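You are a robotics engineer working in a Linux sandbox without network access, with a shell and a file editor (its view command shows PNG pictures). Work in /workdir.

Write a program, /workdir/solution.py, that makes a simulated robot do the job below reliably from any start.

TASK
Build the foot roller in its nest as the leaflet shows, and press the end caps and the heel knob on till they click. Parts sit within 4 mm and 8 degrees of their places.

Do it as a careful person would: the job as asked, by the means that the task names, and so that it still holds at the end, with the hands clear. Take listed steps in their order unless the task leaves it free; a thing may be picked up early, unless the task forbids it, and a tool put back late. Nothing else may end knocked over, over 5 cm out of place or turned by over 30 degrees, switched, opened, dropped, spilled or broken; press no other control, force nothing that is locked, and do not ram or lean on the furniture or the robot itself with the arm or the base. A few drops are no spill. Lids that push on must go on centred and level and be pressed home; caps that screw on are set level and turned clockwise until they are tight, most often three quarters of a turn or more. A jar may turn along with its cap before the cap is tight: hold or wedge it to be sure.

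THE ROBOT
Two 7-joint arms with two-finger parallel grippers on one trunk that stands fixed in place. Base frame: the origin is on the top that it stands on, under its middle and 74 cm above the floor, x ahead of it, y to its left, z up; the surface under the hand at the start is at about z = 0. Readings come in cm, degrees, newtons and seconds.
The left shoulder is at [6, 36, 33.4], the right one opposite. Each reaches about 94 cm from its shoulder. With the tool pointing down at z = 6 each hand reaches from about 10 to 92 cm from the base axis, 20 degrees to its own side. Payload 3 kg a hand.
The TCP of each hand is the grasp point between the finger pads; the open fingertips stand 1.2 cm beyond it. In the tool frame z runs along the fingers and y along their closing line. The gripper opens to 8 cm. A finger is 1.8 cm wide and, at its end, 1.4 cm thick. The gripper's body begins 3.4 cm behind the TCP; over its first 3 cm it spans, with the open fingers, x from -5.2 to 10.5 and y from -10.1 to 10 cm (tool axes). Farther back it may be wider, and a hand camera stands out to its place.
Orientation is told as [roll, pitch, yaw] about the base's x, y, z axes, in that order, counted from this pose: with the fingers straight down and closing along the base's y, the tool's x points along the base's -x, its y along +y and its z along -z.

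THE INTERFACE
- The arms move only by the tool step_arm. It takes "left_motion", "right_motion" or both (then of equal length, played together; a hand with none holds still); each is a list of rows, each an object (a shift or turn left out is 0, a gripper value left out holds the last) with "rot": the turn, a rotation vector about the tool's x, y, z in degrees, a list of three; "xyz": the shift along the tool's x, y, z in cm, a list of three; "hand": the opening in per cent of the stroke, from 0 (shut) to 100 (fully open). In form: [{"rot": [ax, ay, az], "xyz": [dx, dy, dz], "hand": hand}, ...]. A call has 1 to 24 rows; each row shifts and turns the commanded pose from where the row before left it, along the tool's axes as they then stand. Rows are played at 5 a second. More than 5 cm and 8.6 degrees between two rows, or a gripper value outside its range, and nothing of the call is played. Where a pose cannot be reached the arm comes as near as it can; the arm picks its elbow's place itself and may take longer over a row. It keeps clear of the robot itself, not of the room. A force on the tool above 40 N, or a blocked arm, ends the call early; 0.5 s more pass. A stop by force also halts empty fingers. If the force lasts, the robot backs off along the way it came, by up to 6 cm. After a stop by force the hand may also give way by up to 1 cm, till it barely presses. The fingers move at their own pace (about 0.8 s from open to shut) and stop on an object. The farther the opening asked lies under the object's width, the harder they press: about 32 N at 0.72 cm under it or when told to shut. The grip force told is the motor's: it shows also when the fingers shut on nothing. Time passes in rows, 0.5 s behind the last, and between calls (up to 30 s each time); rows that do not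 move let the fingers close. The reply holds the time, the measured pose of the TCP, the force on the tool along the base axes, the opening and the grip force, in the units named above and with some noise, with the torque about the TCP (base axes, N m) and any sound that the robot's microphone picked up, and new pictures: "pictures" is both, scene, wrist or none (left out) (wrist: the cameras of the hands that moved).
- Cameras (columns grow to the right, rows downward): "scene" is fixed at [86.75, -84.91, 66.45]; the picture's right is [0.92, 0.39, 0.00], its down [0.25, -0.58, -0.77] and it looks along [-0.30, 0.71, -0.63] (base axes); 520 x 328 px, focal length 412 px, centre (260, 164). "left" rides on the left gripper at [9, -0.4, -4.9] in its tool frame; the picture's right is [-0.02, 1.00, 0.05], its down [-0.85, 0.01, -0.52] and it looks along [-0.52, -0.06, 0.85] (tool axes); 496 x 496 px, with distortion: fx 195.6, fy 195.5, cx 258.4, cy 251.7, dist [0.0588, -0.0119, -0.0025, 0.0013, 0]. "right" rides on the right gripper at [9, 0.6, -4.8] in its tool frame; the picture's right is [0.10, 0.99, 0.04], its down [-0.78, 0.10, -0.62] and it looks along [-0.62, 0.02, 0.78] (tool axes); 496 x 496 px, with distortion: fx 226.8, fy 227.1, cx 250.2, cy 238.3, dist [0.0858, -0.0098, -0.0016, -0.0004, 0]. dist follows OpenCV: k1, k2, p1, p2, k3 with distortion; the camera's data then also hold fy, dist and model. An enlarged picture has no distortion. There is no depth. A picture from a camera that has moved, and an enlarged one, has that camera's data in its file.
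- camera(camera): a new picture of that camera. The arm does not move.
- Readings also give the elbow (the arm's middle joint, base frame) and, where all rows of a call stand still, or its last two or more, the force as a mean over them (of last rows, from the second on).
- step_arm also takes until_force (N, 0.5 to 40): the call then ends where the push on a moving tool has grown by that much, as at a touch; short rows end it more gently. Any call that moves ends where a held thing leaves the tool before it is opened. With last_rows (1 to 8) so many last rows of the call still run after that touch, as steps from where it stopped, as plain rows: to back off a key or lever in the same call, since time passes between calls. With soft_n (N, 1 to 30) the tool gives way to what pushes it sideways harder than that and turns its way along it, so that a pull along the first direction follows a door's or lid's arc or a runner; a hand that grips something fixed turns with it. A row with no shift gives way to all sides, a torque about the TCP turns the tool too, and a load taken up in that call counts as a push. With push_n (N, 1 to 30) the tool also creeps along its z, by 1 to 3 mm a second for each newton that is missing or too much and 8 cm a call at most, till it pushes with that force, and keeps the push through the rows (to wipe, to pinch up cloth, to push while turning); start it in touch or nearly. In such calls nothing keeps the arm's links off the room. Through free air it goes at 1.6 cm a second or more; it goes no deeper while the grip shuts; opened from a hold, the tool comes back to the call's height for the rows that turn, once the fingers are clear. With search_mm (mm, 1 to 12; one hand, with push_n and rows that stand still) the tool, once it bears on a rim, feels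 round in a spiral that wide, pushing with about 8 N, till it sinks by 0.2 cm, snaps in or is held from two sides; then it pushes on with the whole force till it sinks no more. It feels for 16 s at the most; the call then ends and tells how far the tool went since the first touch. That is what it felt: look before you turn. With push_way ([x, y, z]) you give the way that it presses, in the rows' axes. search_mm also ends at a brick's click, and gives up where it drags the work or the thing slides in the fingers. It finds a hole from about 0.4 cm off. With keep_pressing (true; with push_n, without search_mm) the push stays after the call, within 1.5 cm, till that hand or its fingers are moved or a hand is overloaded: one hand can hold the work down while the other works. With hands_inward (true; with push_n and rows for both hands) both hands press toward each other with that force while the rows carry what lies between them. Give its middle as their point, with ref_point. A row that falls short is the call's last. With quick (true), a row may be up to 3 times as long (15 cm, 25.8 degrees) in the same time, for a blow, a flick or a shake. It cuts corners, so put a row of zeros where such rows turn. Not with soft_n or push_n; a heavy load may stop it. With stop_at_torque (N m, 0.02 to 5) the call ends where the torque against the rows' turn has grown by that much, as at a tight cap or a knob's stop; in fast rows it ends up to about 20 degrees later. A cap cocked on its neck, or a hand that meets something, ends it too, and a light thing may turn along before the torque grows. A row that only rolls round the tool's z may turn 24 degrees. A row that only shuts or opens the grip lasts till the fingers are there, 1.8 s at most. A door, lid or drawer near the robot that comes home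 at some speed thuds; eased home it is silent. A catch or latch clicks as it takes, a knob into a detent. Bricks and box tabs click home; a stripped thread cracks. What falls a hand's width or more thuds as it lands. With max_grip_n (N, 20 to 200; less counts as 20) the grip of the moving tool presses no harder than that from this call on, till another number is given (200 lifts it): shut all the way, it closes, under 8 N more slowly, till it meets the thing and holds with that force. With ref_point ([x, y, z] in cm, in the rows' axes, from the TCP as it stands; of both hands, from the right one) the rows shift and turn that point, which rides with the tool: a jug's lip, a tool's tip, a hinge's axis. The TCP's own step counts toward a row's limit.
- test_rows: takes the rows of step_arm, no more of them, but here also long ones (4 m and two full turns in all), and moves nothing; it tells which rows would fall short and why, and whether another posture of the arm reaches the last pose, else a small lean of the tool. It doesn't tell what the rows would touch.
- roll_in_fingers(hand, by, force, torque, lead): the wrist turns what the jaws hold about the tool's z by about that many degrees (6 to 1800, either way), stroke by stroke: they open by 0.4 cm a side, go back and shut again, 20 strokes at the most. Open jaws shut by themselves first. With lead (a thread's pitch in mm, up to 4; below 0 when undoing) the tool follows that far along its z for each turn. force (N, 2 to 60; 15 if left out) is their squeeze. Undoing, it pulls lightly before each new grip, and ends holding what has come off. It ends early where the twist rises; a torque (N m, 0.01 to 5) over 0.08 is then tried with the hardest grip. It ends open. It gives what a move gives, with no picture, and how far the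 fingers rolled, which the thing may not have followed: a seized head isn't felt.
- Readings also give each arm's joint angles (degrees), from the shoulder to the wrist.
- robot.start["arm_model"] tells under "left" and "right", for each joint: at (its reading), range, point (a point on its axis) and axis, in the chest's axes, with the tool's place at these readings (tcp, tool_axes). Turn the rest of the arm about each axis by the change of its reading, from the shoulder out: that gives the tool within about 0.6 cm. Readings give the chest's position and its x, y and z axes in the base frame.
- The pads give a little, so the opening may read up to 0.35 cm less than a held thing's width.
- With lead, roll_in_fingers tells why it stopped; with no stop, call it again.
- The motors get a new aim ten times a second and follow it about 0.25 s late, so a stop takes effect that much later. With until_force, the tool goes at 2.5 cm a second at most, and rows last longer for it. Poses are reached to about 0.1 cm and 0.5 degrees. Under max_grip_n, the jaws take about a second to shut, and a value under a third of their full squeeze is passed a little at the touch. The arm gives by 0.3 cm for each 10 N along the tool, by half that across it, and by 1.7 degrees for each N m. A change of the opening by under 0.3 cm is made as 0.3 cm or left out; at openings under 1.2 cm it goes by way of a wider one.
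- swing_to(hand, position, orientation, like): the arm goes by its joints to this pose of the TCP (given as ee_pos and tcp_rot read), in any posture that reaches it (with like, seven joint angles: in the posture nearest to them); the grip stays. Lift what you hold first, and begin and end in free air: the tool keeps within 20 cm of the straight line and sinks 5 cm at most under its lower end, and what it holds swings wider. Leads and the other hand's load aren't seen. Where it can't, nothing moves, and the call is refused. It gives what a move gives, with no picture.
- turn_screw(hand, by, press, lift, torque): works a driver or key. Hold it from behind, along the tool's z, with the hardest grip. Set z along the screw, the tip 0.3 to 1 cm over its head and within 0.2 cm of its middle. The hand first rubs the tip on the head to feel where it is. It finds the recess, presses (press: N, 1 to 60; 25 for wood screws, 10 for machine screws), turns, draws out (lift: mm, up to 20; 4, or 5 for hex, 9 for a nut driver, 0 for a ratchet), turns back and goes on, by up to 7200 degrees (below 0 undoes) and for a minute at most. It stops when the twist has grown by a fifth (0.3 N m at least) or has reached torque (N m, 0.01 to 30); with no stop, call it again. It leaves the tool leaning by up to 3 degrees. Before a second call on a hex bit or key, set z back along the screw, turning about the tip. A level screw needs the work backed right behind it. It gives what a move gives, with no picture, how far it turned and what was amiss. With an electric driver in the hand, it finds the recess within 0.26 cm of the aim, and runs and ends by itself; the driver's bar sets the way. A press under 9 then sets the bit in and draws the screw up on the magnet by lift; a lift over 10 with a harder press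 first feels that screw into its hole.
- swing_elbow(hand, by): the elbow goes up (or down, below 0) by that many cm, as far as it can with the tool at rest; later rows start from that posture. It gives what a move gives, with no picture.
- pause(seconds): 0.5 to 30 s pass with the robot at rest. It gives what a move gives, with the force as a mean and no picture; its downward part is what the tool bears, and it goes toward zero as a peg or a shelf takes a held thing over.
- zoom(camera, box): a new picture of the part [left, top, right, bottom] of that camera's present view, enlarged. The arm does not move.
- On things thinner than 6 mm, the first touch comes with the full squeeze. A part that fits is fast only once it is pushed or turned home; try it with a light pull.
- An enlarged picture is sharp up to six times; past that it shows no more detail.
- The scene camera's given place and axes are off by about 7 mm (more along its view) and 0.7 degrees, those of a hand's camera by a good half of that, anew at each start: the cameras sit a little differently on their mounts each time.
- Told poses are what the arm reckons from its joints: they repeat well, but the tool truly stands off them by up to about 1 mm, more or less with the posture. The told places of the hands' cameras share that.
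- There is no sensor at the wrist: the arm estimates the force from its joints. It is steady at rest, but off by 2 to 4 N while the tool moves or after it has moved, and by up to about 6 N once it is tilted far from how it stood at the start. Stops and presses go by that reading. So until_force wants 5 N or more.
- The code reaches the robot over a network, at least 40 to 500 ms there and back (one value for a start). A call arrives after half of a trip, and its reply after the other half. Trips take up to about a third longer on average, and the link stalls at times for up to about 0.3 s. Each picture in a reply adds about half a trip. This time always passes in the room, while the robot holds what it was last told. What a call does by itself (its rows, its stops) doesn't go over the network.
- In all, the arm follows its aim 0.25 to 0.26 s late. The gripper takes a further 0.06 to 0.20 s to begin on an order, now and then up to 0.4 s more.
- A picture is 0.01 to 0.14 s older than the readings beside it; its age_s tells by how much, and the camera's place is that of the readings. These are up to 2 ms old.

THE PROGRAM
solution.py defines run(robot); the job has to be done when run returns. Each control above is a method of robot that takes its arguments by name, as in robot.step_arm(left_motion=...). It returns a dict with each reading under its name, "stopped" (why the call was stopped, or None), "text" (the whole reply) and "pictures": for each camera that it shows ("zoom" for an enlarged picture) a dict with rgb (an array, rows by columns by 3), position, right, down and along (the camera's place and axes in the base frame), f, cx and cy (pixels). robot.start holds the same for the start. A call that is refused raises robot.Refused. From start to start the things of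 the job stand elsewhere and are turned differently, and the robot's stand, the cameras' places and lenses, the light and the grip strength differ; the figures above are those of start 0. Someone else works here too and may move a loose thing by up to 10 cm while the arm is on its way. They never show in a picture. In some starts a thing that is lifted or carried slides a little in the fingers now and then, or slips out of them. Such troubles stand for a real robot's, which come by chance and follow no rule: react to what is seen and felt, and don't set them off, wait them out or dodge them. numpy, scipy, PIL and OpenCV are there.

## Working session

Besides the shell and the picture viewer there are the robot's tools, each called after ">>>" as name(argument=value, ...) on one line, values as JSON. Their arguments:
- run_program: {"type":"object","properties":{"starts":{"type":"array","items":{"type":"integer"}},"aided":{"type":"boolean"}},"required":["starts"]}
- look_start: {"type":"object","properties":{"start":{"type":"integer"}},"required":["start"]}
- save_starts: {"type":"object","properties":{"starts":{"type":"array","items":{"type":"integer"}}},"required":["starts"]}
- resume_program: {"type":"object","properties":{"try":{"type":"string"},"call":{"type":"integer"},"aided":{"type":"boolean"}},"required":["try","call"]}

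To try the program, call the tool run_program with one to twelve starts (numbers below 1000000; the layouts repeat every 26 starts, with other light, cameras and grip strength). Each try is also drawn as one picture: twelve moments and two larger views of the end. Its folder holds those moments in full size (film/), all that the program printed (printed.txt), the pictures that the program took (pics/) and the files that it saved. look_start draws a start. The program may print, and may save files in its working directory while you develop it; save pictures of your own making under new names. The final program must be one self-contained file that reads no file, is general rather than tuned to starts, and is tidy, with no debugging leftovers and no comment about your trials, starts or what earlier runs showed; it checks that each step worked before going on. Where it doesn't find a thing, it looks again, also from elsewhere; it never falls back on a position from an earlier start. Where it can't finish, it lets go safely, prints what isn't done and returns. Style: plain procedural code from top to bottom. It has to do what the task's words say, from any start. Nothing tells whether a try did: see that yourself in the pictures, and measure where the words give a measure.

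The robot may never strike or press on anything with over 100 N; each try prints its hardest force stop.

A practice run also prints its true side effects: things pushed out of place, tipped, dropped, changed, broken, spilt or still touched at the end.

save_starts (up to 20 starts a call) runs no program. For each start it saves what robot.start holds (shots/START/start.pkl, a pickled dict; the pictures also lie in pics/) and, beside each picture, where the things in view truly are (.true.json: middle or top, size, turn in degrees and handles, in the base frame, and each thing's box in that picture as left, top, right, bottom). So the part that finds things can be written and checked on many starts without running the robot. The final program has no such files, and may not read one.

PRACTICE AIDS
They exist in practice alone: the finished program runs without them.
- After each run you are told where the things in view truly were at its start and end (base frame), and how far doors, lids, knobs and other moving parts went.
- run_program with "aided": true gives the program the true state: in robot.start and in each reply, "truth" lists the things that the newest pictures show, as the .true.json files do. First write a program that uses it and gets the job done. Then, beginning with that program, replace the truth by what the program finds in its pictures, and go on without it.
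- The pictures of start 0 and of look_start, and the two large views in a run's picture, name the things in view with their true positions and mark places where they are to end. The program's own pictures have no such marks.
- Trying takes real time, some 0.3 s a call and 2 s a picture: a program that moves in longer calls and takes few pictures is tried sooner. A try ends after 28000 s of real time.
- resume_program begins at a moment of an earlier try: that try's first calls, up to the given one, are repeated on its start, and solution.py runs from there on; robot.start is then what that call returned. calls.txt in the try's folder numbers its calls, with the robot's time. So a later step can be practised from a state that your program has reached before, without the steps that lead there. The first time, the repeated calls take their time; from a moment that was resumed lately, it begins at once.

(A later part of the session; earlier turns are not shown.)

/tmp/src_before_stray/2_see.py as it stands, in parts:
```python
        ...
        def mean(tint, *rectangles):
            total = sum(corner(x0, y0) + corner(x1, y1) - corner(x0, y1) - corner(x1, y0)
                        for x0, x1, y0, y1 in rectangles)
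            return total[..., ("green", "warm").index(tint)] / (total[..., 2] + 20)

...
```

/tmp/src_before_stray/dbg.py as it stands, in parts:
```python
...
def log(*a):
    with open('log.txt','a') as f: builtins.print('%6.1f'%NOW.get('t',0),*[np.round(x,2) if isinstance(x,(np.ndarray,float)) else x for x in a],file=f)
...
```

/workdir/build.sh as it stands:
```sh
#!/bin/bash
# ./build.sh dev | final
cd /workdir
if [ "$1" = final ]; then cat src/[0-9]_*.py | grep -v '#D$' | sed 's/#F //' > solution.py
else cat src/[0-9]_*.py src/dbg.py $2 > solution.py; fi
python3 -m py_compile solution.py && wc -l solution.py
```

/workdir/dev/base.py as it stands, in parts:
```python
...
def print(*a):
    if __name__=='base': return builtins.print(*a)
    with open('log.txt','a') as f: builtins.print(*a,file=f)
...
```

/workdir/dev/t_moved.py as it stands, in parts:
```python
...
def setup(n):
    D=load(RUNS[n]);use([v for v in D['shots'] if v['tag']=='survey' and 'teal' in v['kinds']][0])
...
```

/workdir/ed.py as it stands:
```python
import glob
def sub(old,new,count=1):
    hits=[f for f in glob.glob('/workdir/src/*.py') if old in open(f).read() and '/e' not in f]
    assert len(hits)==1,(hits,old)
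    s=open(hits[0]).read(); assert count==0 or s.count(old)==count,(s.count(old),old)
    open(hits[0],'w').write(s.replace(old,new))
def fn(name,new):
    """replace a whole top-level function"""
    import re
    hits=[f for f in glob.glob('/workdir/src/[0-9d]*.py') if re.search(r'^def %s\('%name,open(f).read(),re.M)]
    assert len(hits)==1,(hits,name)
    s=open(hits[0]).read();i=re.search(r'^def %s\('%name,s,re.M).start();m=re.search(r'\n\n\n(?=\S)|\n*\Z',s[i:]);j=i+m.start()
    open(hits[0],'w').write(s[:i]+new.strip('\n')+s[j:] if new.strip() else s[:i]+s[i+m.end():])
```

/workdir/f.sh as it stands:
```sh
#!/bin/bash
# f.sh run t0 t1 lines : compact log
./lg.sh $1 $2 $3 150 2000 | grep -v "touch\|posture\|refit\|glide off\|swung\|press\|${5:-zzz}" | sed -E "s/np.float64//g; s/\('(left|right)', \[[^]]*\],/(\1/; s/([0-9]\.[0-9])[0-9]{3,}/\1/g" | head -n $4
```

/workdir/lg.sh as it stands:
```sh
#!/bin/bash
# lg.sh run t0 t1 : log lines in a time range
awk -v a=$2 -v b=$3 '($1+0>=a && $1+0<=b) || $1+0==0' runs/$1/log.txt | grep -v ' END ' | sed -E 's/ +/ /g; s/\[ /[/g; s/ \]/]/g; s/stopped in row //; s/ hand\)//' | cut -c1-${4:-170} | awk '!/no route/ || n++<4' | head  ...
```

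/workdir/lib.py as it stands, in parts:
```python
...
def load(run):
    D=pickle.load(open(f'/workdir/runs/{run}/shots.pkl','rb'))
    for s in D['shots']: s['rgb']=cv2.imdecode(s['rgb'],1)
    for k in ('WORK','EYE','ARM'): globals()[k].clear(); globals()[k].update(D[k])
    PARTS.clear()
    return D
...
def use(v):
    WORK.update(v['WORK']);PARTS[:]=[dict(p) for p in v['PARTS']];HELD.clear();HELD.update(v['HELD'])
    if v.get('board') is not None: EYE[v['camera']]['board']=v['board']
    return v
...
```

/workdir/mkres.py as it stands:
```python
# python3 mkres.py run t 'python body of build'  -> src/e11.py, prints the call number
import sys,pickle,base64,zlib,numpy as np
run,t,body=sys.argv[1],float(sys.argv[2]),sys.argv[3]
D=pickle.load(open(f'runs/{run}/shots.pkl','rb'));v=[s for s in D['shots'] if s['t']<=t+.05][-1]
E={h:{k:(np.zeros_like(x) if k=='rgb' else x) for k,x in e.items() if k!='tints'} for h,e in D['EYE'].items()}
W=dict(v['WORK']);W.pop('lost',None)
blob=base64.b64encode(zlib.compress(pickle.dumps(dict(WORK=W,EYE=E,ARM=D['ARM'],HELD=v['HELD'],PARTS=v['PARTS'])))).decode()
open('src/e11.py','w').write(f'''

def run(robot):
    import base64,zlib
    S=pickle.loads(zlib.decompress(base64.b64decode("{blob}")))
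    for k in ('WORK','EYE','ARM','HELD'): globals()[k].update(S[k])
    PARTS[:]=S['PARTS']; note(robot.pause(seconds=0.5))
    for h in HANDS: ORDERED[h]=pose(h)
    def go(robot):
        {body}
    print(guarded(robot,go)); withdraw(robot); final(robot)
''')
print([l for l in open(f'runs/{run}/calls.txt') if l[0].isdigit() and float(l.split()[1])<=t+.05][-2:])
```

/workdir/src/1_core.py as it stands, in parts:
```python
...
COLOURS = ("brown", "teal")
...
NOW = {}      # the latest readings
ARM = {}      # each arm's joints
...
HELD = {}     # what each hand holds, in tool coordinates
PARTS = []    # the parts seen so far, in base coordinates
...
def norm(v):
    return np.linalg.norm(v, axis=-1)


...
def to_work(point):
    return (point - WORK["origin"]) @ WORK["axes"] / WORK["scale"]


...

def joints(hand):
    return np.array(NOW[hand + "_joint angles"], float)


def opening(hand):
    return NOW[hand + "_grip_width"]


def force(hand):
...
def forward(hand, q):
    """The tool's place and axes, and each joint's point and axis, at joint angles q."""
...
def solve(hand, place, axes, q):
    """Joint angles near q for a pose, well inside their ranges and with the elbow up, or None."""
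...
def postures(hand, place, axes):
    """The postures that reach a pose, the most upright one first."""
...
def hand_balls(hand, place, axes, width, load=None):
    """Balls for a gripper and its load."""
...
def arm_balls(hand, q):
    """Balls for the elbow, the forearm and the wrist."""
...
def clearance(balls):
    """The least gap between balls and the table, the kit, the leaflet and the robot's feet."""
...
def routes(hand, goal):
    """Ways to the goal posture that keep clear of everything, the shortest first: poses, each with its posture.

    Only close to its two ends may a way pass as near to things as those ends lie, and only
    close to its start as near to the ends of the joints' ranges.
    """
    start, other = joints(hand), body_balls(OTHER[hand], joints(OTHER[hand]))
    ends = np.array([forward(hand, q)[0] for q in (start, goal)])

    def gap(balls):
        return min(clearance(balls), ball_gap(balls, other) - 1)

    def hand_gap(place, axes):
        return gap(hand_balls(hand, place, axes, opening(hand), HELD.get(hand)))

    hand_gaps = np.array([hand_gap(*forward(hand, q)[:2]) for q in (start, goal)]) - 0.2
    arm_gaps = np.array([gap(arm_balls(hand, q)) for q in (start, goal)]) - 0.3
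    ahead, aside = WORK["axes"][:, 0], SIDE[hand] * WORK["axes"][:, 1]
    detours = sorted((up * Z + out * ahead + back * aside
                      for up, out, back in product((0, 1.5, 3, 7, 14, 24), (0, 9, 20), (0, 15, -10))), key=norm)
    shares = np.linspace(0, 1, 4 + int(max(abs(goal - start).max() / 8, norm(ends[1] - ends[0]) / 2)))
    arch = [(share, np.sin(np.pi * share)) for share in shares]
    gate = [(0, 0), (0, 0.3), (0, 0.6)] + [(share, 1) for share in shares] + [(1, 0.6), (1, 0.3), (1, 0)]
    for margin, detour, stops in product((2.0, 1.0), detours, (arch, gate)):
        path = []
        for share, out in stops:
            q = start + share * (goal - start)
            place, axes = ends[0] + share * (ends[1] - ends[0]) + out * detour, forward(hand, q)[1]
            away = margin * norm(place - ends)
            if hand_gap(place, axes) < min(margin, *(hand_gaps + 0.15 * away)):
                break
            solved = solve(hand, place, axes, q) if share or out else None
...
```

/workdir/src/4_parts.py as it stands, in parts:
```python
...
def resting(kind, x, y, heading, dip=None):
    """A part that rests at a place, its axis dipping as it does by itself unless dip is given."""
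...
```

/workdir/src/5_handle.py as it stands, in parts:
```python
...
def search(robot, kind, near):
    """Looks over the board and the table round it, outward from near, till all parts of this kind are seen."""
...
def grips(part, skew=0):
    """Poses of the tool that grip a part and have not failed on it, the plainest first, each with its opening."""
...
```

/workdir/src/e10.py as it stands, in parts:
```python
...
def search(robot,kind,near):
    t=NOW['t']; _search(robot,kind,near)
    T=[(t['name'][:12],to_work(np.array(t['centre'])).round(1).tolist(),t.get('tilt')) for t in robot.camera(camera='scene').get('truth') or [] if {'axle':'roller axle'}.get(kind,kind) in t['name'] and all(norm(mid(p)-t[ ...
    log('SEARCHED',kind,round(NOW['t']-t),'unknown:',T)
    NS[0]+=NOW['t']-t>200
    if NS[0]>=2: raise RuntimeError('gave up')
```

>>> run_program(starts=[53,62,55,58], aided=true)

```text
start 53: the program ran to its end; ended at 2377 s after 1224 calls; force stops 0; side effects: none; picture: runs/039_start53/film.png
truly, at the start (base frame, cm): ribbed brown roller middle [67.9, -53.5, 2.0], turned 1.0 degrees; fluted teal roller middle [67.9, -47.9, 2.0], turned 0.0 degrees; fluted teal roller middle [61.5, -52.4, 2.0], turned 5.0 degrees; ribbed brown roller middle [67.7, -42.3, 2.0], turned 1.0 degrees; roller axle middle [52.0, -3.5, 1.5], turned -179.0 degrees; fluted teal roller middle [55.0, -48.2, 2.0], turned -179.0 degrees; ribbed brown roller middle [54.9, -39.6, 2.0], turned 168.0 degrees; ribbed brown roller middle [55.1, -53.8, 2.0], turned -179.0 degrees; fluted teal roller middle [61.3, -48.0, 2.0], turned 1.0 degrees; roller axle middle [48.3, -3.6, 1.5], turned -179.0 degrees; ribbed brown roller middle [48.4, -48.3, 2.0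], turned -179.0 degrees; fluted teal roller middle [48.5, -53.9, 2.0], turned -179.0 degrees; fluted teal roller middle [61.2, -42.5, 2.0], turned 1.0 degrees; ribbed brown roller middle [48.1, -42.7, 2.0], turned 1.0 degrees; roller axle middle [42.4, -2.9, 1.0], turned 165.0 degrees; axle end cap middle [66.7, 10.8, 1.3], turned -179.0 degrees
truly, at the end (base frame, cm): ribbed brown roller middle [55.7, -27.8, 3.0], turned 1.0 degrees; fluted teal roller middle [67.2, -24.9, 3.0], turned -179.0 degrees; fluted teal roller middle [55.6, -22.3, 3.0], turned -179.0 degrees; ribbed brown roller middle [67.1, -19.3, 3.0], turned -179.0 degrees; roller axle middle [67.2, -23.0, 3.1], turned 1.0 degrees; fluted teal roller middle [61.5, -27.7, 3.0], turned 1.0 degrees; ribbed brown roller middle [67.3, -27.6, 3.0], turned 1.0 degrees; ribbed brown roller middle [55.6, -19.5, 3.0], turned -179.0 degrees; fluted teal roller middle [61.3, -19.4, 3.0], turned -179.0 degrees; roller axle middle [61.4, -23.1, 3.1], turned 1.0 degrees; ribbed brown roller middle [61.4, -24.9, 3.0], turned 1.0 degrees; fluted teal roller middle [55.6, -25.1, 3.0], turned 1.0 degrees; fluted teal roller middle [67.2, -22.1, 3.0], turned -179.0 degrees; ribbed brown roller middle [61.4, -22.2, 3.0], turned -179.0 degrees; roller axle middle [55.6, -23.2, 3.1], turned 1.0 degrees; axle end cap middle [55.8, -31.5, 3.1], turned -179.0 degrees
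The foot roller is built.

start 62: the program ran to its end; ended at 2946 s after 1282 calls; force stops 0; side effects: fr roller on the floor; picture: runs/039_start62/film.png
truly, at the start (base frame, cm): ribbed brown roller middle [78.9, -14.5, 1.7], turned -128.0 degrees; fluted teal roller middle [60.6, -26.1, 1.8], turned -129.0 degrees; fluted teal roller middle [69.1, -15.5, 1.8], turned 55.0 degrees; ribbed brown roller middle [73.4, -10.2, 1.7], turned 51.0 degrees; roller axle middle [31.4, 3.4, 1.3], turned -129.0 degrees; fluted teal roller middle [73.8, -19.1, 1.8], turned -129.0 degrees; ribbed brown roller middle [77.5, -22.2, 1.8], turned -127.0 degrees; ribbed brown roller middle [69.6, -33.6, 1.7], turned 51.0 degrees; fluted teal roller middle [64.9, -20.7, 1.8], turned -129.0 degrees; roller axle middle [29.0, 0.3, 1.3], turned -129.0 degrees; ribbed brown roller middle [69.3, -24.6, 1.7], turned 51.0 degrees; fluted teal roller middle [74.0, -28.1, 1.8], turned -129.0 degrees; fluted teal roller middle [65.0, -29.9, 1.7], turned 51.0 degrees; ribbed brown roller middle [82.5, -17.6, 1.7], turned 51.0 degrees; roller axle middle [26.5, -2.8, 1.3], turned 51.0 degrees; axle end cap middle [29.8, 24.8, 1.1], turned -129.0 degrees
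truly, at the end (base frame, cm): ribbed brown roller middle [71.2, -8.1, -73.4], turned 61.0 degrees; fluted teal roller middle [50.1, 0.4, 2.7], turned 51.0 degrees; fluted teal roller middle [56.5, 3.1, 2.8], turned -129.0 degrees; ribbed brown roller middle [54.2, 4.9, 2.8], turned 51.0 degrees; roller axle middle [57.2, 2.5, 2.9], turned 51.0 degrees; fluted teal roller middle [73.8, -19.1, 1.8], turned -129.0 degrees; ribbed brown roller middle [61.0, -0.6, 2.8], turned -129.0 degrees; ribbed brown roller middle [69.6, -33.6, 1.7], turned 51.0 degrees; fluted teal roller middle [58.8, 1.2, 2.8], turned 51.0 degrees; roller axle middle [28.9, 0.3, 1.3], turned -129.0 degrees; ribbed brown roller middle [52.5, -1.4, 2.8], turned 51.0 degrees; fluted teal roller middle [74.0, -28.1, 1.8], turned -129.0 degrees; fluted teal roller middle [65.0, -29.9, 1.7], turned 51.0 degrees; ribbed brown roller middle [55.6, -3.3, 3.1], turned -36.0 degrees; roller axle middle [26.4, -2.8, 1.3], turned 51.0 degrees; axle end cap middle [29.8, 24.9, 1.1], turned -128.0 degrees
Not done: EXCEPTION fetch(robot, kind, goal)
  File "solution.py", line 1458, in fetch
    search(robot, *WORK.pop("lost"))
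    ~~~~~~^^^^^^^^^^^^^^^^^^^^^^^^^^
  File "solution.py", line 1853, in search
    if NS[0]>=2: raise RuntimeError('gave up')
                 ^^^^^^^^^^^^^^^^^^^^^^^^^^^^^
RuntimeError: gave up

start 55: the program ran to its end; ended at 2926 s after 1300 calls; force stops 0; side effects: none; picture: runs/039_start55/film.png
truly, at the start (base frame, cm): ribbed brown roller middle [71.2, -15.1, 2.2], turned -144.0 degrees; fluted teal roller middle [78.9, -23.8, 2.2], turned -139.0 degrees; fluted teal roller middle [55.8, -28.6, 2.2], turned 41.0 degrees; ribbed brown roller middle [74.0, -18.2, 2.2], turned -141.0 degrees; roller axle middle [32.7, 5.2, 1.7], turned -139.0 degrees; fluted teal roller middle [73.7, -28.4, 2.2], turned 41.0 degrees; ribbed brown roller middle [61.0, -24.0, 2.2], turned 44.0 degrees; ribbed brown roller middle [68.7, -32.7, 2.2], turned -139.0 degrees; fluted teal roller middle [69.9, -24.0, 2.2], turned 43.0 degrees; roller axle middle [29.8, 2.7, 1.7], turned -139.0 degrees; ribbed brown roller middle [65.5, -18.9, 2.2], turned 38.0 degrees; fluted teal roller middle [63.5, -37.3, 2.2], turned 41.0 degrees; fluted teal roller middle [59.7, -32.9, 2.2], turned 41.0 degrees; ribbed brown roller middle [64.9, -28.3, 2.2], turned -139.0 degrees; roller axle middle [25.4, -1.9, 1.2], turned -154.0 degrees; axle end cap middle [34.9, 26.5, 1.5], turned 41.0 degrees
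truly, at the end (base frame, cm): ribbed brown roller middle [55.2, 2.8, 3.3], turned 41.0 degrees; fluted teal roller middle [50.0, -9.5, 3.3], turned 41.0 degrees; fluted teal roller middle [59.0, -1.6, 3.3], turned -139.0 degrees; ribbed brown roller middle [54.5, -5.5, 3.3], turned -139.0 degrees; roller axle middle [57.8, -0.1, 3.3], turned 41.0 degrees; fluted teal roller middle [56.4, -7.7, 3.3], turned 41.0 degrees; ribbed brown roller middle [52.6, -3.3, 3.3], turned -139.0 degrees; ribbed brown roller middle [51.9, -11.7, 3.3], turned 41.0 degrees; fluted teal roller middle [57.1, 0.6, 3.3], turned 41.0 degrees; roller axle middle [53.2, -4.1, 3.3], turned -139.0 degrees; ribbed brown roller middle [60.9, -3.7, 3.3], turned 41.0 degrees; fluted teal roller middle [48.1, -7.3, 3.3], turned -139.0 degrees; fluted teal roller middle [50.7, -1.1, 3.3], turned -139.0 degrees; ribbed brown roller middle [46.2, -5.1, 3.3], turned 41.0 degrees; roller axle middle [48.7, -8.0, 3.3], turned 41.0 degrees; axle end cap middle [63.4, -6.6, 3.3], turned 41.0 degrees
Not done: the heel knob

start 58: the program ran to its end; ended at 3195 s after 1522 calls; force stops 0; side effects: fr roller on the floor; picture: runs/039_start58/film.png
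truly, at the start (base frame, cm): ribbed brown roller middle [43.3, -44.3, 2.2], turned -2.0 degrees; fluted teal roller middle [64.0, -45.1, 2.2], turned -2.0 degrees; fluted teal roller middle [57.3, -38.9, 2.2], turned -1.0 degrees; ribbed brown roller middle [64.2, -39.2, 2.2], turned -2.0 degrees; roller axle middle [50.1, 2.8, 1.7], turned 178.0 degrees; fluted teal roller middle [56.9, -50.7, 2.2], turned -2.0 degrees; ribbed brown roller middle [57.1, -44.8, 2.2], turned -4.0 degrees; ribbed brown roller middle [50.5, -38.7, 2.2], turned -178.0 degrees; fluted teal roller middle [50.4, -44.6, 2.2], turned 178.0 degrees; roller axle middle [46.1, 3.0, 1.7], turned 178.0 degrees; ribbed brown roller middle [43.2, -50.2, 2.2], turned -178.0 degrees; fluted teal roller middle [50.2, -50.5, 2.2], turned 178.0 degrees; fluted teal roller middle [63.8, -51.0, 2.2], turned -2.0 degrees; ribbed brown roller middle [43.6, -38.4, 2.2], turned 0.0 degrees; roller axle middle [42.2, 3.1, 1.7], turned 178.0 degrees; axle end cap middle [66.5, 17.0, 1.5], turned -2.0 degrees
truly, at the end (base frame, cm): ribbed brown roller middle [58.6, -20.3, 3.3], turned 178.0 degrees; fluted teal roller middle [64.7, -20.5, 3.3], turned 178.0 degrees; fluted teal roller middle [64.8, -17.6, 3.3], turned -2.0 degrees; ribbed brown roller middle [-92.7, 105.3, -72.7], turned 166.0 degrees; roller axle middle [50.0, 2.8, 1.7], turned 178.0 degrees; fluted teal roller middle [58.5, -23.2, 3.3], turned 178.0 degrees; ribbed brown roller middle [64.6, -23.5, 3.3], turned -2.0 degrees; ribbed brown roller middle [64.9, -14.6, 3.3], turned -2.0 degrees; fluted teal roller middle [58.8, -14.4, 3.3], turned 178.0 degrees; roller axle middle [64.8, -18.6, 3.3], turned -2.0 degrees; ribbed brown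 roller middle [52.7, -13.8, 3.2], turned -2.0 degrees; fluted teal roller middle [52.6, -16.8, 3.2], turned 178.0 degrees; fluted teal roller middle [52.5, -19.8, 3.2], turned -2.0 degrees; ribbed brown roller middle [58.7, -17.3, 3.3], turned 178.0 degrees; roller axle middle [58.6, -18.3, 3.3], turned -2.0 degrees; axle end cap middle [66.5, 17.0, 1.5], turned -2.0 degrees
Not done: EXCEPTION fetch(robot, kind, goal)
  File "solution.py", line 1458, in fetch
    search(robot, *WORK.pop("lost"))
    ~~~~~~^^^^^^^^^^^^^^^^^^^^^^^^^^
  File "solution.py", line 1853, in search
    if NS[0]>=2: raise RuntimeError('gave up')
                 ^^^^^^^^^^^^^^^^^^^^^^^^^^^^^
RuntimeError: gave up
```

```bash
cd /workdir; for r in 53 62 55 58; do echo == $r; grep -E "DROP|SEARCHED|review.*\['" runs/039_start$r/log.txt | sed -E "s/ +/ /g; s/unknown: //; s/(\.[0-9])[0-9]+/\1/g; s/SEARCHED [a-z]+/S/; s/DROP/D/" | cut -c1-120 | tr '\n' ';'; echo; done; ./f.sh 039_start55 2700 3000 14 "END\|survey" | cut -c1-120
```

```text
== 53
 669.8 D brown [ -6.6 -15.9 8.6]; 726.1 S 34 [('ribbed brown', [-9.5, -22.5, 1.8], 16)]; 909.4 S 156 []; 937.8 D brown [ -7.8 -10.0 8.5]; 994.8 S 34 [('ribbed brown', [-8.5, -12.8, 1.4], 0)];1051.4 D brown [ 3.3 -23.0 8.0];1186.5 S 114 [];1432.9 S 10 [];1482.5 D brown [ 2.1 15.0 8.0];1532.4 S 19 [];2137.8 D knob [-11.7 -0.0 6.4];2148.4 S 3 [];2193.6 D knob [ 2.1 15.0 3.6];2200.6 S 4 [];
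== 62
 181.9 D brown [6.0 3.4 7.0]; 236.1 S 19 []; 276.0 D brown [ 2. 15.1 1.8]; 453.2 D brown [ 6.1 -16.2 8.3]; 534.1 S 50 [('ribbed brown', [6.6, -17.0, -72.6], 0)]; 603.7 S 61 [('ribbed brown', [6.6, -17.0, -72.6], 0)]; 672.9 S 60 [('ribbed brown', [6.6, -17.0, -72.6], 0)]; 791.6 S 68 [('ribbed brown', [6.6, -17.0, -72.6], 0)]; 865.6 D brown [ 1.8 -11.2 6.9 ]; 950.5 S 51 [('ribbed brown', [6.6, -17.0, -72.6], 0)];1020.1 S 21 [('ribbed brown', [6.6, -17.0, -72.6], 0)];1093.1 S 4 [('ribbed brown', [6.6, -17.0, -72.7], 0)];1147.9 D brown [0.6 8.1 9.1 ];1198.7 S 17 [('ribbed brown', [6.6, -17.0, -72.7], 0)];1268.5 S 49 [('ribbed brown', [6.6, -17.0, -72.7], 0)];1287.7 D brown [ 2.3 -19.0 8.2];1371.2 S 51 [('ribbed brown', [6.6, -17.0, -72.7], 0), ('ribbed brown', [3.7, -20.0, 1.8], 168)];1445.8 S 22 [('ribbed brown', [6.6, -17.0, -72.7], 0), ('ribbed brown', [3.7, -20.0, 1.8], 168)];1637.1 S 109 [('ribbed brown', [6.6, -17.0, -72.7], 0)];1692.4 D brown [ 2.0 15.0 4.6];1713.5 S 17 [('ribbed brown', [6.6, -17.0, -72.7], 0)];2311.1 S 369 [('ribbed brown', [6.6, -17.0, -72.6], 0)];2440.2 D brown [-0.1 -2.0 8.5];2890.9 S 418 [('ribbed brown', [6.6, -17.0, -72.6], 0)];
== 55
 343.3 D brown [ 5.7 -5. 7.1]; 376.1 S 4 []; 416.8 D brown [ 2.2 10.6 8.5 ]; 445.8 S 6 []; 503.2 D brown [ 1.1 13.3 7.0]; 557.0 S 20 []; 873.4 D brown [-3.5 -9.4 8.4]; 922.6 S 23 [];1062.6 D teal [ -0.2 -17.1 8.3];1094.3 S 5 [];1279.4 D brown [-6.0 0.8 7.4];1330.0 S 21 [];1370.8 D brown [ 2.0 14.9 6.8];1412.5 S 13 [];1500.8 D teal [-10.6 -17.2 8.3];1630.4 S 105 [];1710.4 D teal [ 2. 14.9 5.3];1736.5 S 23 [];2167.1 D cap [ 0.3 28.3 8.9];2252.7 S 59 [];2457.7 S 169 [];2744.0 S 0 [];2744.0 S 0 [];2744.0 S 0 [];
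== 58
 179.8 D brown [ 6.2 -16.4 7.2]; 327.2 S 123 [('ribbed brown', [-153.4, 116.2, -71.9], 90)]; 396.4 S 11 []; 463.7 D teal [ 6.0 -6.9 8.4 ]; 492.2 S 5 []; 585.6 D brown [ 4.5 -8.8 7.8]; 614.7 S 5 [('ribbed brown', [-153.1, 116.5, -71.9], 90)]; 671.1 D brown [ 5.8 -7.0 8.3]; 782.7 S 84 [('ribbed brown', [-153.1, 116.5, -71.9], 90)]; 971.9 S 11 []; 994.9 S 10 [];1440.2 D teal [ 2.7 -23.3 8.1];1518.7 S 58 [];1636.9 D teal [-4.7 1.1 8.4];1663.6 S 4 [];2055.6 S 301 [('ribbed brown', [-153.3, 116.1, -71.9], 90)];2217.8 S 123 [('ribbed brown', [-153.4, 116.1, -71.9], 90)];2248.2 S 17 [('ribbed brown', [-153.4, 116.1, -71.9], 90)];2429.3 S 124 [('ribbed brown', [-153.3, 116.1, -71.9], 90)];2487.4 S 29 [('ribbed brown', [-153.3, 116.1, -71.9], 90)];2509.1 S 10 [('ribbed brown', [-153.3, 116.1, -71.9], 90)];2572.8 S 37 [('ribbed brown', [-153.3, 116.1, -71.9], 90)];2680.5 S 81 [('ribbed brown', [-153.3, 116.1, -71.9], 90)];2742.9 S 28 [('ribbed brown', [-153.3, 116.1, -71.9], 90)];2793.2 S 23 [('ribbed brown', [-153.3, 116.1, -71.9], 90)];3151.4 S 332 [('ribbed brown', [-153.3, 116.1, -71.9], 90)];
2714.2 slipped on [0.03 -0.3 -0.01] [-0.1 -0.57 0.9]
2724.5 !! None snap
2731.2 let go cap [-6.01 -8.51 2.9] h90 d-0 s0.85
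2733.0 no route left [-82. -29. 134. 137. 56. 24. -44.] [-51. -28. 0. 150. 0. 58. -45.]
2744.0 no route left [-82. -29. 134. 137. 56. 24. -44.] [-51. -28. 0. 150. 0. 58. -45.]
2744.0 no route left [-82. -29. 134. 137. 56. 24. -44.] [41. 14. 4. 139. 20. 3. -204.]
2744.0 no route left [-82. -29. 134. 137. 56. 24. -44.] [-51. -28. 0. 150. 0. 58. -45.]
2744.0 fetch knob [-10.8 42.49 1.25] h149 d18 s0.97 (right [-0.59, 0.36, -0.72], 4.88) None 1.72
2744.0 fetch knob [-10.8 42.49 1.25] h149 d18 s0.97 (right [-0.59, 0.36, -0.72], 4.88) None 1.78
2744.0 fetch knob [-10.8 42.49 1.25] h149 d18 s0.97 (right [-0.48, 0.29, -0.83], 4.88) None 1.79
2744.0 fetch knob [-10.8 42.49 1.25] h149 d18 s0.97 (right [-0.48, 0.29, -0.83], 4.88) None 1.78
2744.0 fetch knob [-10.8 42.49 1.25] h149 d18 s0.97 (left [-0.39, 0.58, -0.72], 4.89) None 1.7
2744.0 fetch knob [-10.8 42.49 1.25] h149 d18 s0.97 (left [-0.39, 0.58, -0.72], 4.89) None 1.69
2744.0 fetch knob [-10.8 42.49 1.25] h149 d18 s0.97 (right [-0.38, 0.42, -0.82], 4.89) None 2.4
```

```bash
cd /workdir && cat > /tmp/t.py <<'EOF'
import glob,re,numpy as np
for f in sorted(glob.glob('runs/*/log.txt')):
    L=[re.sub(r'\[ +','[',re.sub(' +',' ',l.strip())) for l in open(f)];last=-99
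    for i,l in enumerate(L):
        w=l.split()
        if len(w)>2 and w[1]=='DROP': last=float(w[0])
        if len(w)>3 and w[1]=='LOST':
            k=w[3];p=np.array(re.search(r'\[(.*)\]',l)[1].split(),float);out=None;real=float(w[0])-last>20
            if not real and k not in('brown','teal'): continue
            for m in L[i:]:
                if ' fetch '+k in m:
                    q=np.array(re.search(r'\[([^\]]*)\]',m)[1].split(),float);h=re.search(r' h(\S+) d(\S+)',m)
                    tray=min(abs(q[0]-x) for x in(6.3,-.4,-7.2,-13.9))<.4 and q[1]<-17 and abs(int(h[2]))<20
                    if not tray or k not in('brown','teal'): out=(q.round().astype(int).tolist(),h[1],h[2]);break
                if 'LOST' in m and m!=l: break
            if real or not (abs(p[1])<7.5): print(f[5:-8].replace('_start','/'),'REAL' if real else '',k,p.round().astype(int).tolist(),'->',out or 'tray/?')
EOF
python3 /tmp/t.py | tr -d "'" | tr '\n' ';'
```

```text
027/32 REAL brown [-14, -26, 7] -> tray/?;028/29  brown [6, -9, 10] -> ([-6, -16, 2], 110, -0);028/29  brown [-4, -12, 10] -> ([-8, -13, 2], 78, 0);028/29  teal [-10, -14, 10] -> ([-14, -14, 2], -4, 2);028/34  teal [6, -17, 8] -> ([6, -14, 2], 33, 0);028/34  brown [6, -15, 10] -> ([6, -15, 2], 3, 0);029/29  brown [6, -10, 10] -> ([6, -10, 2], 14, 0);029/29  teal [-9, -15, 10] -> ([-9, -15, 2], 22, -0);029/34  teal [6, -17, 9] -> tray/?;029/34  brown [6, -16, 10] -> ([10, -15, 1], -29, 89);030/56 REAL brown [-7, -20, 7] -> tray/?;030/56 REAL brown [-7, -14, 10] -> ([-6, -12, 2], -0, 0);030/56 REAL knob [2, 15, 7] -> ([2, 25, 2], 91, 23);030/64 REAL brown [-10, -14, 9] -> ([-13, -17, 1], -112, 89);032/53 REAL brown [6, 4, 8] -> ([3, 4, 3], 89, -0);032/59 REAL teal [0, 4, 8] -> ([-3, -2, 3], 114, -0);032/59 REAL teal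 [0, 4, 8] -> ([3, 2, 3], 3, 1);032/59 REAL brown [0, -2, 7] -> ([0, -2, 3], 4, 0);032/59 REAL brown [2, 15, 7] -> ([3, 15, 2], 91, 0);032/59 REAL brown [0, -2, 7] -> ([3, 3, 3], 60, 0);032/59 REAL teal [0, -4, 7] -> ([3, -16, 2], 94, -0);032/59 REAL teal [2, 15, 8] -> ([2, 15, 2], 90, 0);032/62 REAL brown [6, 4, 7] -> ([6, 3, 3], 90, 0);032/62 REAL brown [6, 4, 7] -> ([6, 4, 3], 91, -0);032/62 REAL brown [6, -4, 7] -> ([9, -17, 2], 122, -1);032/62 REAL brown [2, 15, 8] -> ([2, 13, 2], 88, -0);032/62 REAL brown [6, -4, 7] -> tray/?;032/62 REAL brown [6, -4, 8] -> ([3, -10, 2], 147, 0);032/62 REAL brown [2, 15, 8] -> ([3, -1, 3], -7, 0);032/62 REAL teal [0, 4, 7] -> ([-2, 10, 1], 133, 89);032/62  teal [2, 15, 5] -> ([2, 14, 2], 86, -0);032/62 REAL teal [0, 4, 7] -> ([0, 1, 2], -93, 88);032/62 REAL teal [2, 15, 8] -> ([2, 17, 1], 87, 89);032/62 REAL teal [0, 4, 7] -> ([2, 11, 2], 38, -2);032/62 REAL teal [0, 4, 7] -> ([5, 12, 2], 13, -0);032/62 REAL teal [0, 4, 7] -> ([2, 13, 2], 55, -1);032/62 REAL teal [0, 4, 8] -> ([1, 11, 1], 100, 89);032/62 REAL teal [2, 15, 8] -> ([2, 16, 1], -34, 90);032/63 REAL brown [6, 4, 7] -> ([6, -1, 3], 0, 0);032/63 REAL brown [6, 4, 7] -> ([6, 3, 3], 134, -0);032/63  teal [-9, -14, 6] -> ([-9, -14, 2], 93, -0);032/63  teal [-9, -14, 5] -> ([-9, -14, 2], 92, -0);032/63  teal [-9, -14, 5] -> ([-9, -14, 2], 93, -0);032/63  teal [-9, -14, 5] -> ([-9, -14, 2], 93, -0);032/63  teal [-9, -14, 5] -> ([-9, -14, 2], 93, -0);032/63  teal [-9, -14, 5] -> ([-9, -14, 2], 92, -0);032/63  teal [-9, -14, 5] -> ([-9, -14, 2], 92, -0);032/63  teal [-9, -14, 5] -> ([-9, -14, 2], 93, -0);032/63  teal [-9, -14, 5] -> ([-9, -14, 2], 92, -0);032/63  teal [-9, -14, 5] -> ([-9, -14, 2], 93, -0);032/63  teal [-9, -14, 5] -> ([-9, -14, 2], 93, -0);036/87 REAL brown [-14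, -33, 6] -> tray/?;036/87 REAL brown [5, -25, 8] -> ([-3, 4, 4], -4, -10);037/35 REAL teal [6, -17, 8] -> tray/?;037/87 REAL brown [6, -30, 7] -> tray/?;039/53 REAL brown [-6, 4, 7] -> ([3, -5, 3], 87, 23);039/53 REAL brown [-6, 4, 7] -> ([3, -5, 3], 87, 21);039/53 REAL brown [-6, 4, 8] -> ([-8, -13, 1], 100, 89);039/53 REAL brown [2, 15, 8] -> ([2, 17, 2], 93, 0);039/55 REAL brown [6, -4, 7] -> ([3, -1, 3], -2, 22);039/55 REAL brown [2, 15, 7] -> ([-1, 10, 1], -149, 90);039/55 REAL brown [2, 15, 8] -> ([0, 13, 1], -15, 90);039/55 REAL brown [0, 1, 7] -> ([-5, -12, 2], 20, 3);039/55 REAL teal [0, -4, 7] -> ([-5, -11, 2], 48, 0);039/55 REAL brown [-6, 4, 7] -> ([-6, -2, 3], 90, 8);039/55 REAL brown [2, 15, 7] -> ([0, 11, 2], 86, 0);039/55 REAL teal [-6, 1, 7] -> ([-10, -20, 2], 90, -1);039/55  teal [2, 15, 6] -> ([2, 16, 2], 89, 0);039/55 REAL cap [0, -21, 5] -> ([-13, -8, 1], -179, 0);039/58 REAL brown [6, 4, 7] -> tray/?;039/58 REAL teal [-1, -20, 6] -> tray/?;039/58 REAL teal [6, -2, 7] -> ([4, -13, 2], 157, 1);039/58 REAL brown [6, -5, 8] -> ([7, -13, 1], -137, 89);039/58 REAL brown [2, 15, 8] -> ([6, -10, 2], 133, -0);039/58 REAL teal [-6, -2, 8] -> ([3, -29, 1], -133, 88);039/58 REAL teal [-6, -2, 7] -> ([-3, 2, 5], 10, 58);039/62 REAL brown [6, 4, 7] -> ([6, 2, 3], 90, 6);039/62 REAL brown [6, -4, 7] -> ([5, -5, 3], 1, -15);039/62 REAL brown [6, -4, 7] -> ([5, -5, 3], 0, -14);039/62 REAL brown [2, 15, 8] -> ([-13, -23, 2], 91, 0);039/62 REAL brown [6, -4, 7] -> ([5, -5, 3], 0, -15);039/62  brown [2, 15, 5] -> ([2, 14, 2], 90, 0);039/62 REAL brown [0, -2, 7] -> tray/?;
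```

```bash
cd /workdir && grep -E "back|swung|posture" runs/039_start55/log.txt | tail -6 | cut -c1-170; cat > /tmp/t.py <<'EOF'
exec(open('lib.py').read())
D=load('039_start55');v=D['shots'][-1];use(v);HELD.clear();print(v['t'],v['tag'])
NOW.update({'left_joint angles':[-82,-29,134,137,56,24,-44],'right_joint angles':postures('right',*v['hands']['right'][:2])[0],'left_grip_width':0,'right_grip_width':3})
goal=np.array([-51,-28,0,150,0,58,-45.])
print(ARM['left']['range'].T)
for start in (joints('left'),joints('left')*[1,-1,1,1,1,1,1]+[180,0,-180,0,0,0,0]):
    NOW['left_joint angles']=start;print(start,forward('left',start)[0],forward('left',goal)[0],sum(1 for _ in routes('left',goal)))
    e=[forward('left',q)[0] for q in(start,goal)]
    for s in np.linspace(0,1,9):
        q=start+s*(goal-start);a=forward('left',q)[1];p=e[0]+s*(e[1]-e[0])+7*Z*np.sin(np.pi*s);r=solve('left',p,a,q)
        print(s,p.round(),a[:,2],None if r is None else (r.round(),round(clearance(arm_balls('left',r)),1)),round(clearance(hand_balls('left',p,a,0)),1))
EOF
python3 /tmp/t.py | sed 's/np.float64//g; s/array//; s/  */ /g'
```

```text
2056.2   back 0 0 90 [ 32.  20.  -0. 134.  -0.  26. -17.]
2571.7   back 0 0 90 [ 38.  19.  -0. 137.  -0.  25. -11.]
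2668.8    posture right [ 66.  35.   0. 109.   0.  35. -67.] [ 60.  35.   6. 110.  -5.  35. -64.] [0.02 0.15 0.44] 9.18
2695.1   back 0 8 90 [ 44.  17.   1. 143.   2.  12.  -5.]
2704.6    swung left [-90. -23. 142. 140.  45.  19. -37.] [-98. -21. 149. 141.  38.  17. -32.]
2704.6    posture left [ 44.  17.   1. 143.   2.  12.  -5.] [-98. -21. 149. 141.  38.  17. -32.] [ 0.12 -0.12  0.26] 9.36
2914.3 final
[[-164. -99. -164. 6. -164. -33. -209.]
 [ 164. 99. 164. 174. 164. 179. 119.]]
[-82. -29. 134. 137. 56. 24. -44.] [41.19 0.36 8.03] [30. 65.68 31.12] 0
0.0 [41. 0. 8.] [ 0.08 -0.1 -0.99] (([-50., -91., 97., 134., 102., 81., -55.]), (-8.3)) 2.8
0.125 [40. 9. 14.] [ 0.14 -0.03 -0.99] (([-44., -91., 91., 147., 94., 83., -55.]), (-8.6)) 11.7
0.25 [38. 17. 19.] [ 0.18 0.04 -0.98] (([ 30., -17., 1., 164., -16., 26., 7.]), (9.8)) 15.5
0.375 [37. 25. 23.] [ 0.19 0.1 -0.98] (([-30., -62., 64., 166., 55., 56., -47.]), (2.5)) 9.8
0.5 [36. 33. 27.] [ 0.18 0.14 -0.97] (([-50., -91., 63., 167., 64., 84., -63.]), (-3.1)) 6.4
0.625 [34. 41. 29.] [ 0.14 0.16 -0.98] (([-66., -91., 56., 167., 59., 86., -72.]), (-8.9)) 5.9
0.75 [33. 49. 30.] [ 0.09 0.14 -0.99] (([-64., -64., 40., 166., 37., 65., -64.]), (-2.9)) 8.3
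0.875 [31. 58. 31.] [ 0.04 0.09 -1. ] (([-40., -42., 1., 161., -2., 55., -40.]), (10.7)) 12.8
1.0 [30. 66. 31.] [ 0. -0. -1.] (([-51., -28., 0., 150., 0., 58., -45.]), (12.1)) 18.6
[ 98. 29. -46. 137. 56. 24. -44.] [41.18 0.36 8.03] [30. 65.68 31.12] 183
0.0 [41. 0. 8.] [ 0.08 -0.1 -0.99] (([ 46., 19., -0., 142., 4., 12., -7.]), (12.0)) 2.8
0.125 [40. 9. 14.] [-0.02 -0.15 -0.99] (([ 39., 2., -0., 152., 19., 23., -20.]), (12.0)) 11.7
0.25 [38. 17. 19.] [-0.07 -0.21 -0.97] (([ 29., -15., -1., 160., 22., 35., -25.]), (9.2)) 15.8
0.375 [37. 25. 23.] [-0.07 -0.27 -0.96] (([ 15., -30., -2., 165., 21., 47., -30.]), (7.1)) 10.4
0.5 [36. 33. 27.] [-0.03 -0.3 -0.95] (([ -5., -41., 2., 166., 22., 59., -38.]), (6.6)) 7.5
0.625 [34. 41. 29.] [ 0.03 -0.29 -0.96] (([-18., -45., -2., 164., 17., 65., -44.]), (7.9)) 7.5
0.75 [33. 49. 30.] [ 0.07 -0.22 -0.97] (([-32., -43., -1., 161., 13., 66., -49.]), (10.0)) 9.9
0.875 [31. 58. 31.] [ 0.07 -0.12 -0.99] (([-43., -37., -1., 156., 8., 62., -50.]), (12.0)) 13.8
1.0 [30. 66. 31.] [ 0. -0. -1.] (([-51., -28., 0., 150., 0., 58., -45.]), (12.1)) 18.6
```

```bash
cd /workdir && cat > /tmp/e.py <<'EOF'
from ed import *
fn('joints','''
def joints(hand):
    """The arm's joint angles; a shoulder that has turned over is told as the same posture, right way round."""
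    q = np.array(NOW[hand + "_joint angles"], float)
    if abs(q[2]) > 90:
        q[:3] = q[0] - np.copysign(180, q[0]), -q[1], q[2] - np.copysign(180, q[2])
    return q
''')
sub('''(0, 9, 20), (0, 15, -10))), key=norm)
''','''(0, 9, 20), (0, 15, -10))), key=norm)
    inward = min(to_work(ends)[:, 0].mean() + 2, norm(ends[1] - ends[0]) / 2.5)
    if hand in HELD and inward > 1:
        detours = [up * Z - inward * ahead for up in (0, 1.5, 3)] + detours
''')
sub('''    close to its start as near to the ends of the joints' ranges.
''','''    close to its start as near to the ends of the joints' ranges. A load is carried well away
    from the table's edge, if that can be done.
''')
EOF
PYTHONPATH=. python3 /tmp/e.py; grep -h swung runs/0{2[5-9],3}*/log.txt | sed 's/  */ /g' | cut -c1-110 | tail -12; python3 mkres.py 039_start55 2733.1 'HELD.clear(); review(robot, []); return any(place_knob(robot) for _ in range(3))' && ./build.sh dev src/e11.py
```

```text
1508.5 swung left [115. -53. -80. 148. -52. 88. 19.] [ 58. -11. -24. 152. -16. 62. -12.]
1089.7 swung right [ -97. -42. -60. 163. -37. 85. -117.] [-134. -25. -20. 165. -17. 73. -137.]
2704.6 swung left [-90. -23. 142. 140. 45. 19. -37.] [-98. -21. 149. 141. 38. 17. -32.]
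2296.5 swung left [ 57. -78. 93. 146. 51. 83. 54.] [ 55. -32. 93. 150. 13. 59. 85.]
2305.5 swung left [ 74. -12. 63. 155. -5. 50. 3.] [ 96. -7. 39. 155. -13. 50. 10.]
2357.1 swung left [ 139. -67. -98. 132. -100. 54. -120.] [ 160. -27. -126. 133. -75. 17. -121.]
2363.3 swung left [ 164. -55. -105. 122. -108. 84. -13.] [ 164. -55. -105. 122. -108. 84. -13.]
2369.6 swung left [160. -50. -98. 133. -91. 101. 51.] [ 163. -40. -103. 133. -85. 92. 51.]
2376.8 swung left [156. -39. -96. 128. -64. 94. 59.] [ 163. -21. -108. 130. -53. 80. 52.]
2384.6 swung left [ 39. -79. -62. 144. -61. 97. 5.] [ 0. -36. -41. 148. -26. 63. -24.]
2876.3 swung left [ 57. -77. 93. 146. 51. 83. 54.] [ 55. -31. 92. 150. 13. 60. 85.]
2885.3 swung left [ 74. -12. 63. 155. -5. 50. 4.] [ 95. -8. 41. 155. -13. 51. 10.]
['1262 2731.2 s step_arm\n', '1263 2733.0 s step_arm\n']
1846 solution.py
```

>>> resume_program(try="039_start55", call=1263, aided=true)

```text
start 55: the program ran to its end; ended at 2903 s after 89 calls; force stops 0; side effects: none; picture: runs/040_start55/film.png
truly, at the start (base frame, cm): ribbed brown roller middle [71.2, -15.1, 2.2], turned -144.0 degrees; fluted teal roller middle [78.9, -23.8, 2.2], turned -139.0 degrees; fluted teal roller middle [55.8, -28.6, 2.2], turned 41.0 degrees; ribbed brown roller middle [74.0, -18.2, 2.2], turned -141.0 degrees; roller axle middle [32.7, 5.2, 1.7], turned -139.0 degrees; fluted teal roller middle [73.7, -28.4, 2.2], turned 41.0 degrees; ribbed brown roller middle [61.0, -24.0, 2.2], turned 44.0 degrees; ribbed brown roller middle [68.7, -32.7, 2.2], turned -139.0 degrees; fluted teal roller middle [69.9, -24.0, 2.2], turned 43.0 degrees; roller axle middle [29.8, 2.7, 1.7], turned -139.0 degrees; ribbed brown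 roller middle [65.5, -18.9, 2.2], turned 38.0 degrees; fluted teal roller middle [63.5, -37.3, 2.2], turned 41.0 degrees; fluted teal roller middle [59.7, -32.9, 2.2], turned 41.0 degrees; ribbed brown roller middle [64.9, -28.3, 2.2], turned -139.0 degrees; roller axle middle [25.4, -1.9, 1.2], turned -154.0 degrees; axle end cap middle [34.9, 26.5, 1.5], turned 41.0 degrees
truly, at the end (base frame, cm): ribbed brown roller middle [55.2, 2.9, 3.3], turned 41.0 degrees; fluted teal roller middle [50.0, -9.5, 3.3], turned 41.0 degrees; fluted teal roller middle [59.0, -1.5, 3.3], turned -139.0 degrees; ribbed brown roller middle [54.5, -5.5, 3.3], turned -139.0 degrees; roller axle middle [57.8, -0.1, 3.3], turned 41.0 degrees; fluted teal roller middle [56.5, -7.7, 3.3], turned 41.0 degrees; ribbed brown roller middle [52.6, -3.3, 3.3], turned -139.0 degrees; ribbed brown roller middle [51.9, -11.6, 3.3], turned 41.0 degrees; fluted teal roller middle [57.1, 0.7, 3.3], turned 41.0 degrees; roller axle middle [53.3, -4.1, 3.3], turned -139.0 degrees; ribbed brown roller middle [61.0, -3.7, 3.3], turned 41.0 degrees; fluted teal roller middle [48.1, -7.3, 3.3], turned -139.0 degrees; fluted teal roller middle [50.7, -1.1, 3.3], turned -139.0 degrees; ribbed brown roller middle [46.2, -5.1, 3.3], turned 41.0 degrees; roller axle middle [48.8, -8.0, 3.3], turned 41.0 degrees; axle end cap middle [63.5, -6.6, 3.3], turned 41.0 degrees
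True
```

```bash
cd /workdir; grep -v "END\|press\|touch" runs/040_start55/log.txt | sed 's/  */ /g' | cut -c1-150 | head -30
```

```text
2744.0 swung left [ 25. -68. -61. 145. -54. 87. 0.] [ 17. -56. -58. 146. -46. 78. -6.]
2744.0 posture left [-51. -28. 0. 150. 0. 58. -45.] [ 17. -56. -58. 146. -46. 78. -6.] [ 0.04 -0. -0. ] 11.92
2755.6 refit 0.99 [-0.01 -0. 0. ] -0.06
2755.6 review right []
2770.8 swung left [ 99. -35. -62. 157. -32. 73. 18.] [ 76. -22. -38. 159. -17. 66. 5.]
2770.8 posture left [ 40. -18. -0. 159. -4. 63. -6.] [ 76. -22. -38. 159. -17. 66. 5.] [-0.1 -0.02 0.11] 11.69
2772.7 survey left ('knob',) (-4, 39) [('knob', 1)]
2772.7 fetch knob [-10.69 42.36 1.3 ] h147 d17 s0.96 ('right', [66, 41, 3, 101, 38, 69, 36], [-0.58, 0.38, -0.72], 4.88) None 1.7
2782.6 swung left [ 26. -70. -61. 145. -55. 89. 1.] [ 16. -56. -58. 146. -46. 78. -7.]
2782.6 posture left [-50. -28. 0. 150. 0. 58. -45.] [ 16. -56. -58. 146. -46. 78. -7.] [-0. -0.07 0.2 ] 11.93
2797.3 close right knob [-10.78 42.45 1.16] h147 d16 s0.95 err None
2806.3 grip 3.49 3.48 45.4 [-1.3 -2.4 8.8] [ 0.04 -0. 0.15]
2816.7 inspect knob 0.88 [-0.17 -0.01 -0.02] [ 0.3 1.2 -0.2] guess err None 3.49
2821.6 on rim [ 0.06 -0.13 1.05]
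2824.3 !! stopped in row 3 (right hand): it sank and bears again, or is held from two sides; the commanded pose is now the measured one 
2826.1 !! stopped in row 3 (right hand): it sank and bears again, or is held from two sides; the commanded pose is now the measured one 
2826.1 slipped on [ 0.05 -0.15 0.21] [1.11 0.36 3. ]
2839.5 !! None snap
2843.2 let go knob [-11.78 -0.21 4.86] h52 d90 s0.88
2866.5 posture right [ 42. 9. -1. 139. -49. 28. -77.] [ 1. 11. 40. 138. -58. 34. -72.] [-0.13 -0.04 0.14] 12.03
2903.1 swung left [ 26. -70. -61. 145. -55. 88. 1.] [ 18. -58. -58. 146. -48. 79. -6.]
2903.1 posture left [-50. -28. 0. 150. 0. 58. -45.] [ 18. -58. -58. 146. -48. 79. -6.] [-0.04 -0.01 0.1 ] 11.92
2903.1 cpu 12.15
```

```bash
cd /workdir && cat > /tmp/t.py <<'EOF'
__name__='x'
exec(open('dev/t_moved.py').read())
for n,k,x,y,h in [(9,'cap',5.17,45.09,9),(9,'cap',8,43,224),(11,'cap',12,42,100)]:
    setup(n);PARTS[:]=[p for p in PARTS if p['kind'] in COLOURS];m=resting(k,x,y,h);print(m['centre'])
    G=list(grips(m));G.sort(key=lambda g:norm(g[0][0]-21*g[0][1][:,2]-ARM['left']['point'][0]))
    for (p,a),w in G[:12:4]:
        q=np.array([15,60,0,70,0,40,-100.])
        print(len(G),round(norm(p-21*a[:,2]-ARM['left']['point'][0]),1),a[:,2],a[:,0],postures('left',p,a),postures('left',p+5*Z,a))
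print(ARM['left']['point'],ARM['left']['tcp'])
for j4 in(6,28,38,50,60): P=forward('left',np.array([0,60,0,j4,0,40,-45.]));print(j4,norm(P[2][5]-P[2][0]),P[0],P[1][:,2],norm(P[0]-21*P[1][:,2]-P[2][0]))
EOF
python3 /tmp/t.py | sed 's/np.float64//g; s/array//g; s/  */ /g'
```

```text
[90.73 12.89 0.92]
196 76.2 [ 0.52 -0.47 -0.72] [ 0.43 -0.58 0.69] [([ 11.98, 81.7 , 6.73, 44.16, 45.25, 20.83, 102.03])] [([ 11.42, 72.41, 6.86, 53.92, 45.9 , 20.24, 101.78])]
196 77.4 [ 0.46 -0.52 -0.72] [ 0.48 -0.54 0.69] [([ 9.35, 85.18, 11.01, 37.96, 37.91, 27.18, 109.22])] [([ 10.7 , 74.48, 6.32, 49.41, 45.9 , 27.02, 106.12])]
196 78.7 [ 0.42 -0.19 -0.89] [ 0.54 -0.73 0.41] [] []
[90.52 9.32 0.92]
196 75.4 [ 0.66 -0.23 -0.72] [ 0.72 -0.09 0.69] [([ 17.07, 85.94, 1.48, 42.13, 2.89, 7.65, -176.79])] [([ 16.73, 75.2 , 1.73, 54.68, 2.34, 5.85, -176.39])]
196 75.7 [ 0.69 -0.08 -0.72] [ 0.68 -0.23 0.69] [([ 18.53, 86.25, -4.93, 40.05, -22.87, 11.18, -154.58])] [([ 19.46, 75.34, -5.91, 52.91, -23.09, 9.15, -153.86])]
196 80.4 [ 0.37 -0.28 -0.89] [ 0.9 -0.12 0.41] [] []
[89.73 22.33 0.64]
192 72.1 [ 0.64 -0.28 -0.72] [ 0.59 -0.42 0.69] [([ -8.1 , 77.18, 24.03, 65.58, -19.37, -0.32, -204.01])] [([ -8.67, 69.2 , 23.37, 72.47, -16.54, 0.35, -204.01])]
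192 73.0 [ 0.6 -0.35 -0.72] [ 0.62 -0.36 0.69] [([ 0.25, 74.69, 17.95, 61.7 , 36.27, 6.52, 113.99])] [([ 1.17, 66.72, 15.24, 68.01, 40.1 , 7.89, 113.99])]
192 76.5 [ 0.41 -0.13 -0.9 ] [ 0.76 -0.49 0.42] [([ 5.31, 73.93, 6.32, 55.61, -2.26, 25.37, -204.01])] [([ 5.26, 66.48, 5.93, 61.76, -1.41, 26.63, -204.01])]
[[ 6. 36. 33.41]
 [ 6. 36. 33.41]
 [ 1.59 36.76 64.7 ]
 [ 9.4 34.36 65.85]
 [42.98 24.44 48.06]
 [42.98 24.44 48.06]
 [51.42 21.99 37.35]] [51.41 21.98 27.35]
6 70.76635037824026 [91.53 35.98 67.98] [ 0.96 -0. -0.28] 76.80365995209814
28 71.92939592615878 [97.3 35.98 45.84] [ 0.79 -0. -0.62] 78.94106740587345
38 71.59075139714179 [97.05 35.98 35.4 ] [ 0.67 -0. -0.74] 78.98399757828264
50 70.47192109158195 [94.36 35.98 23.16] [ 0.5 -0. -0.87] 78.26636761758422
60 68.95439796089649 [90.22 35.98 13.57] [ 0.34 -0. -0.94] 77.03322405537341
```

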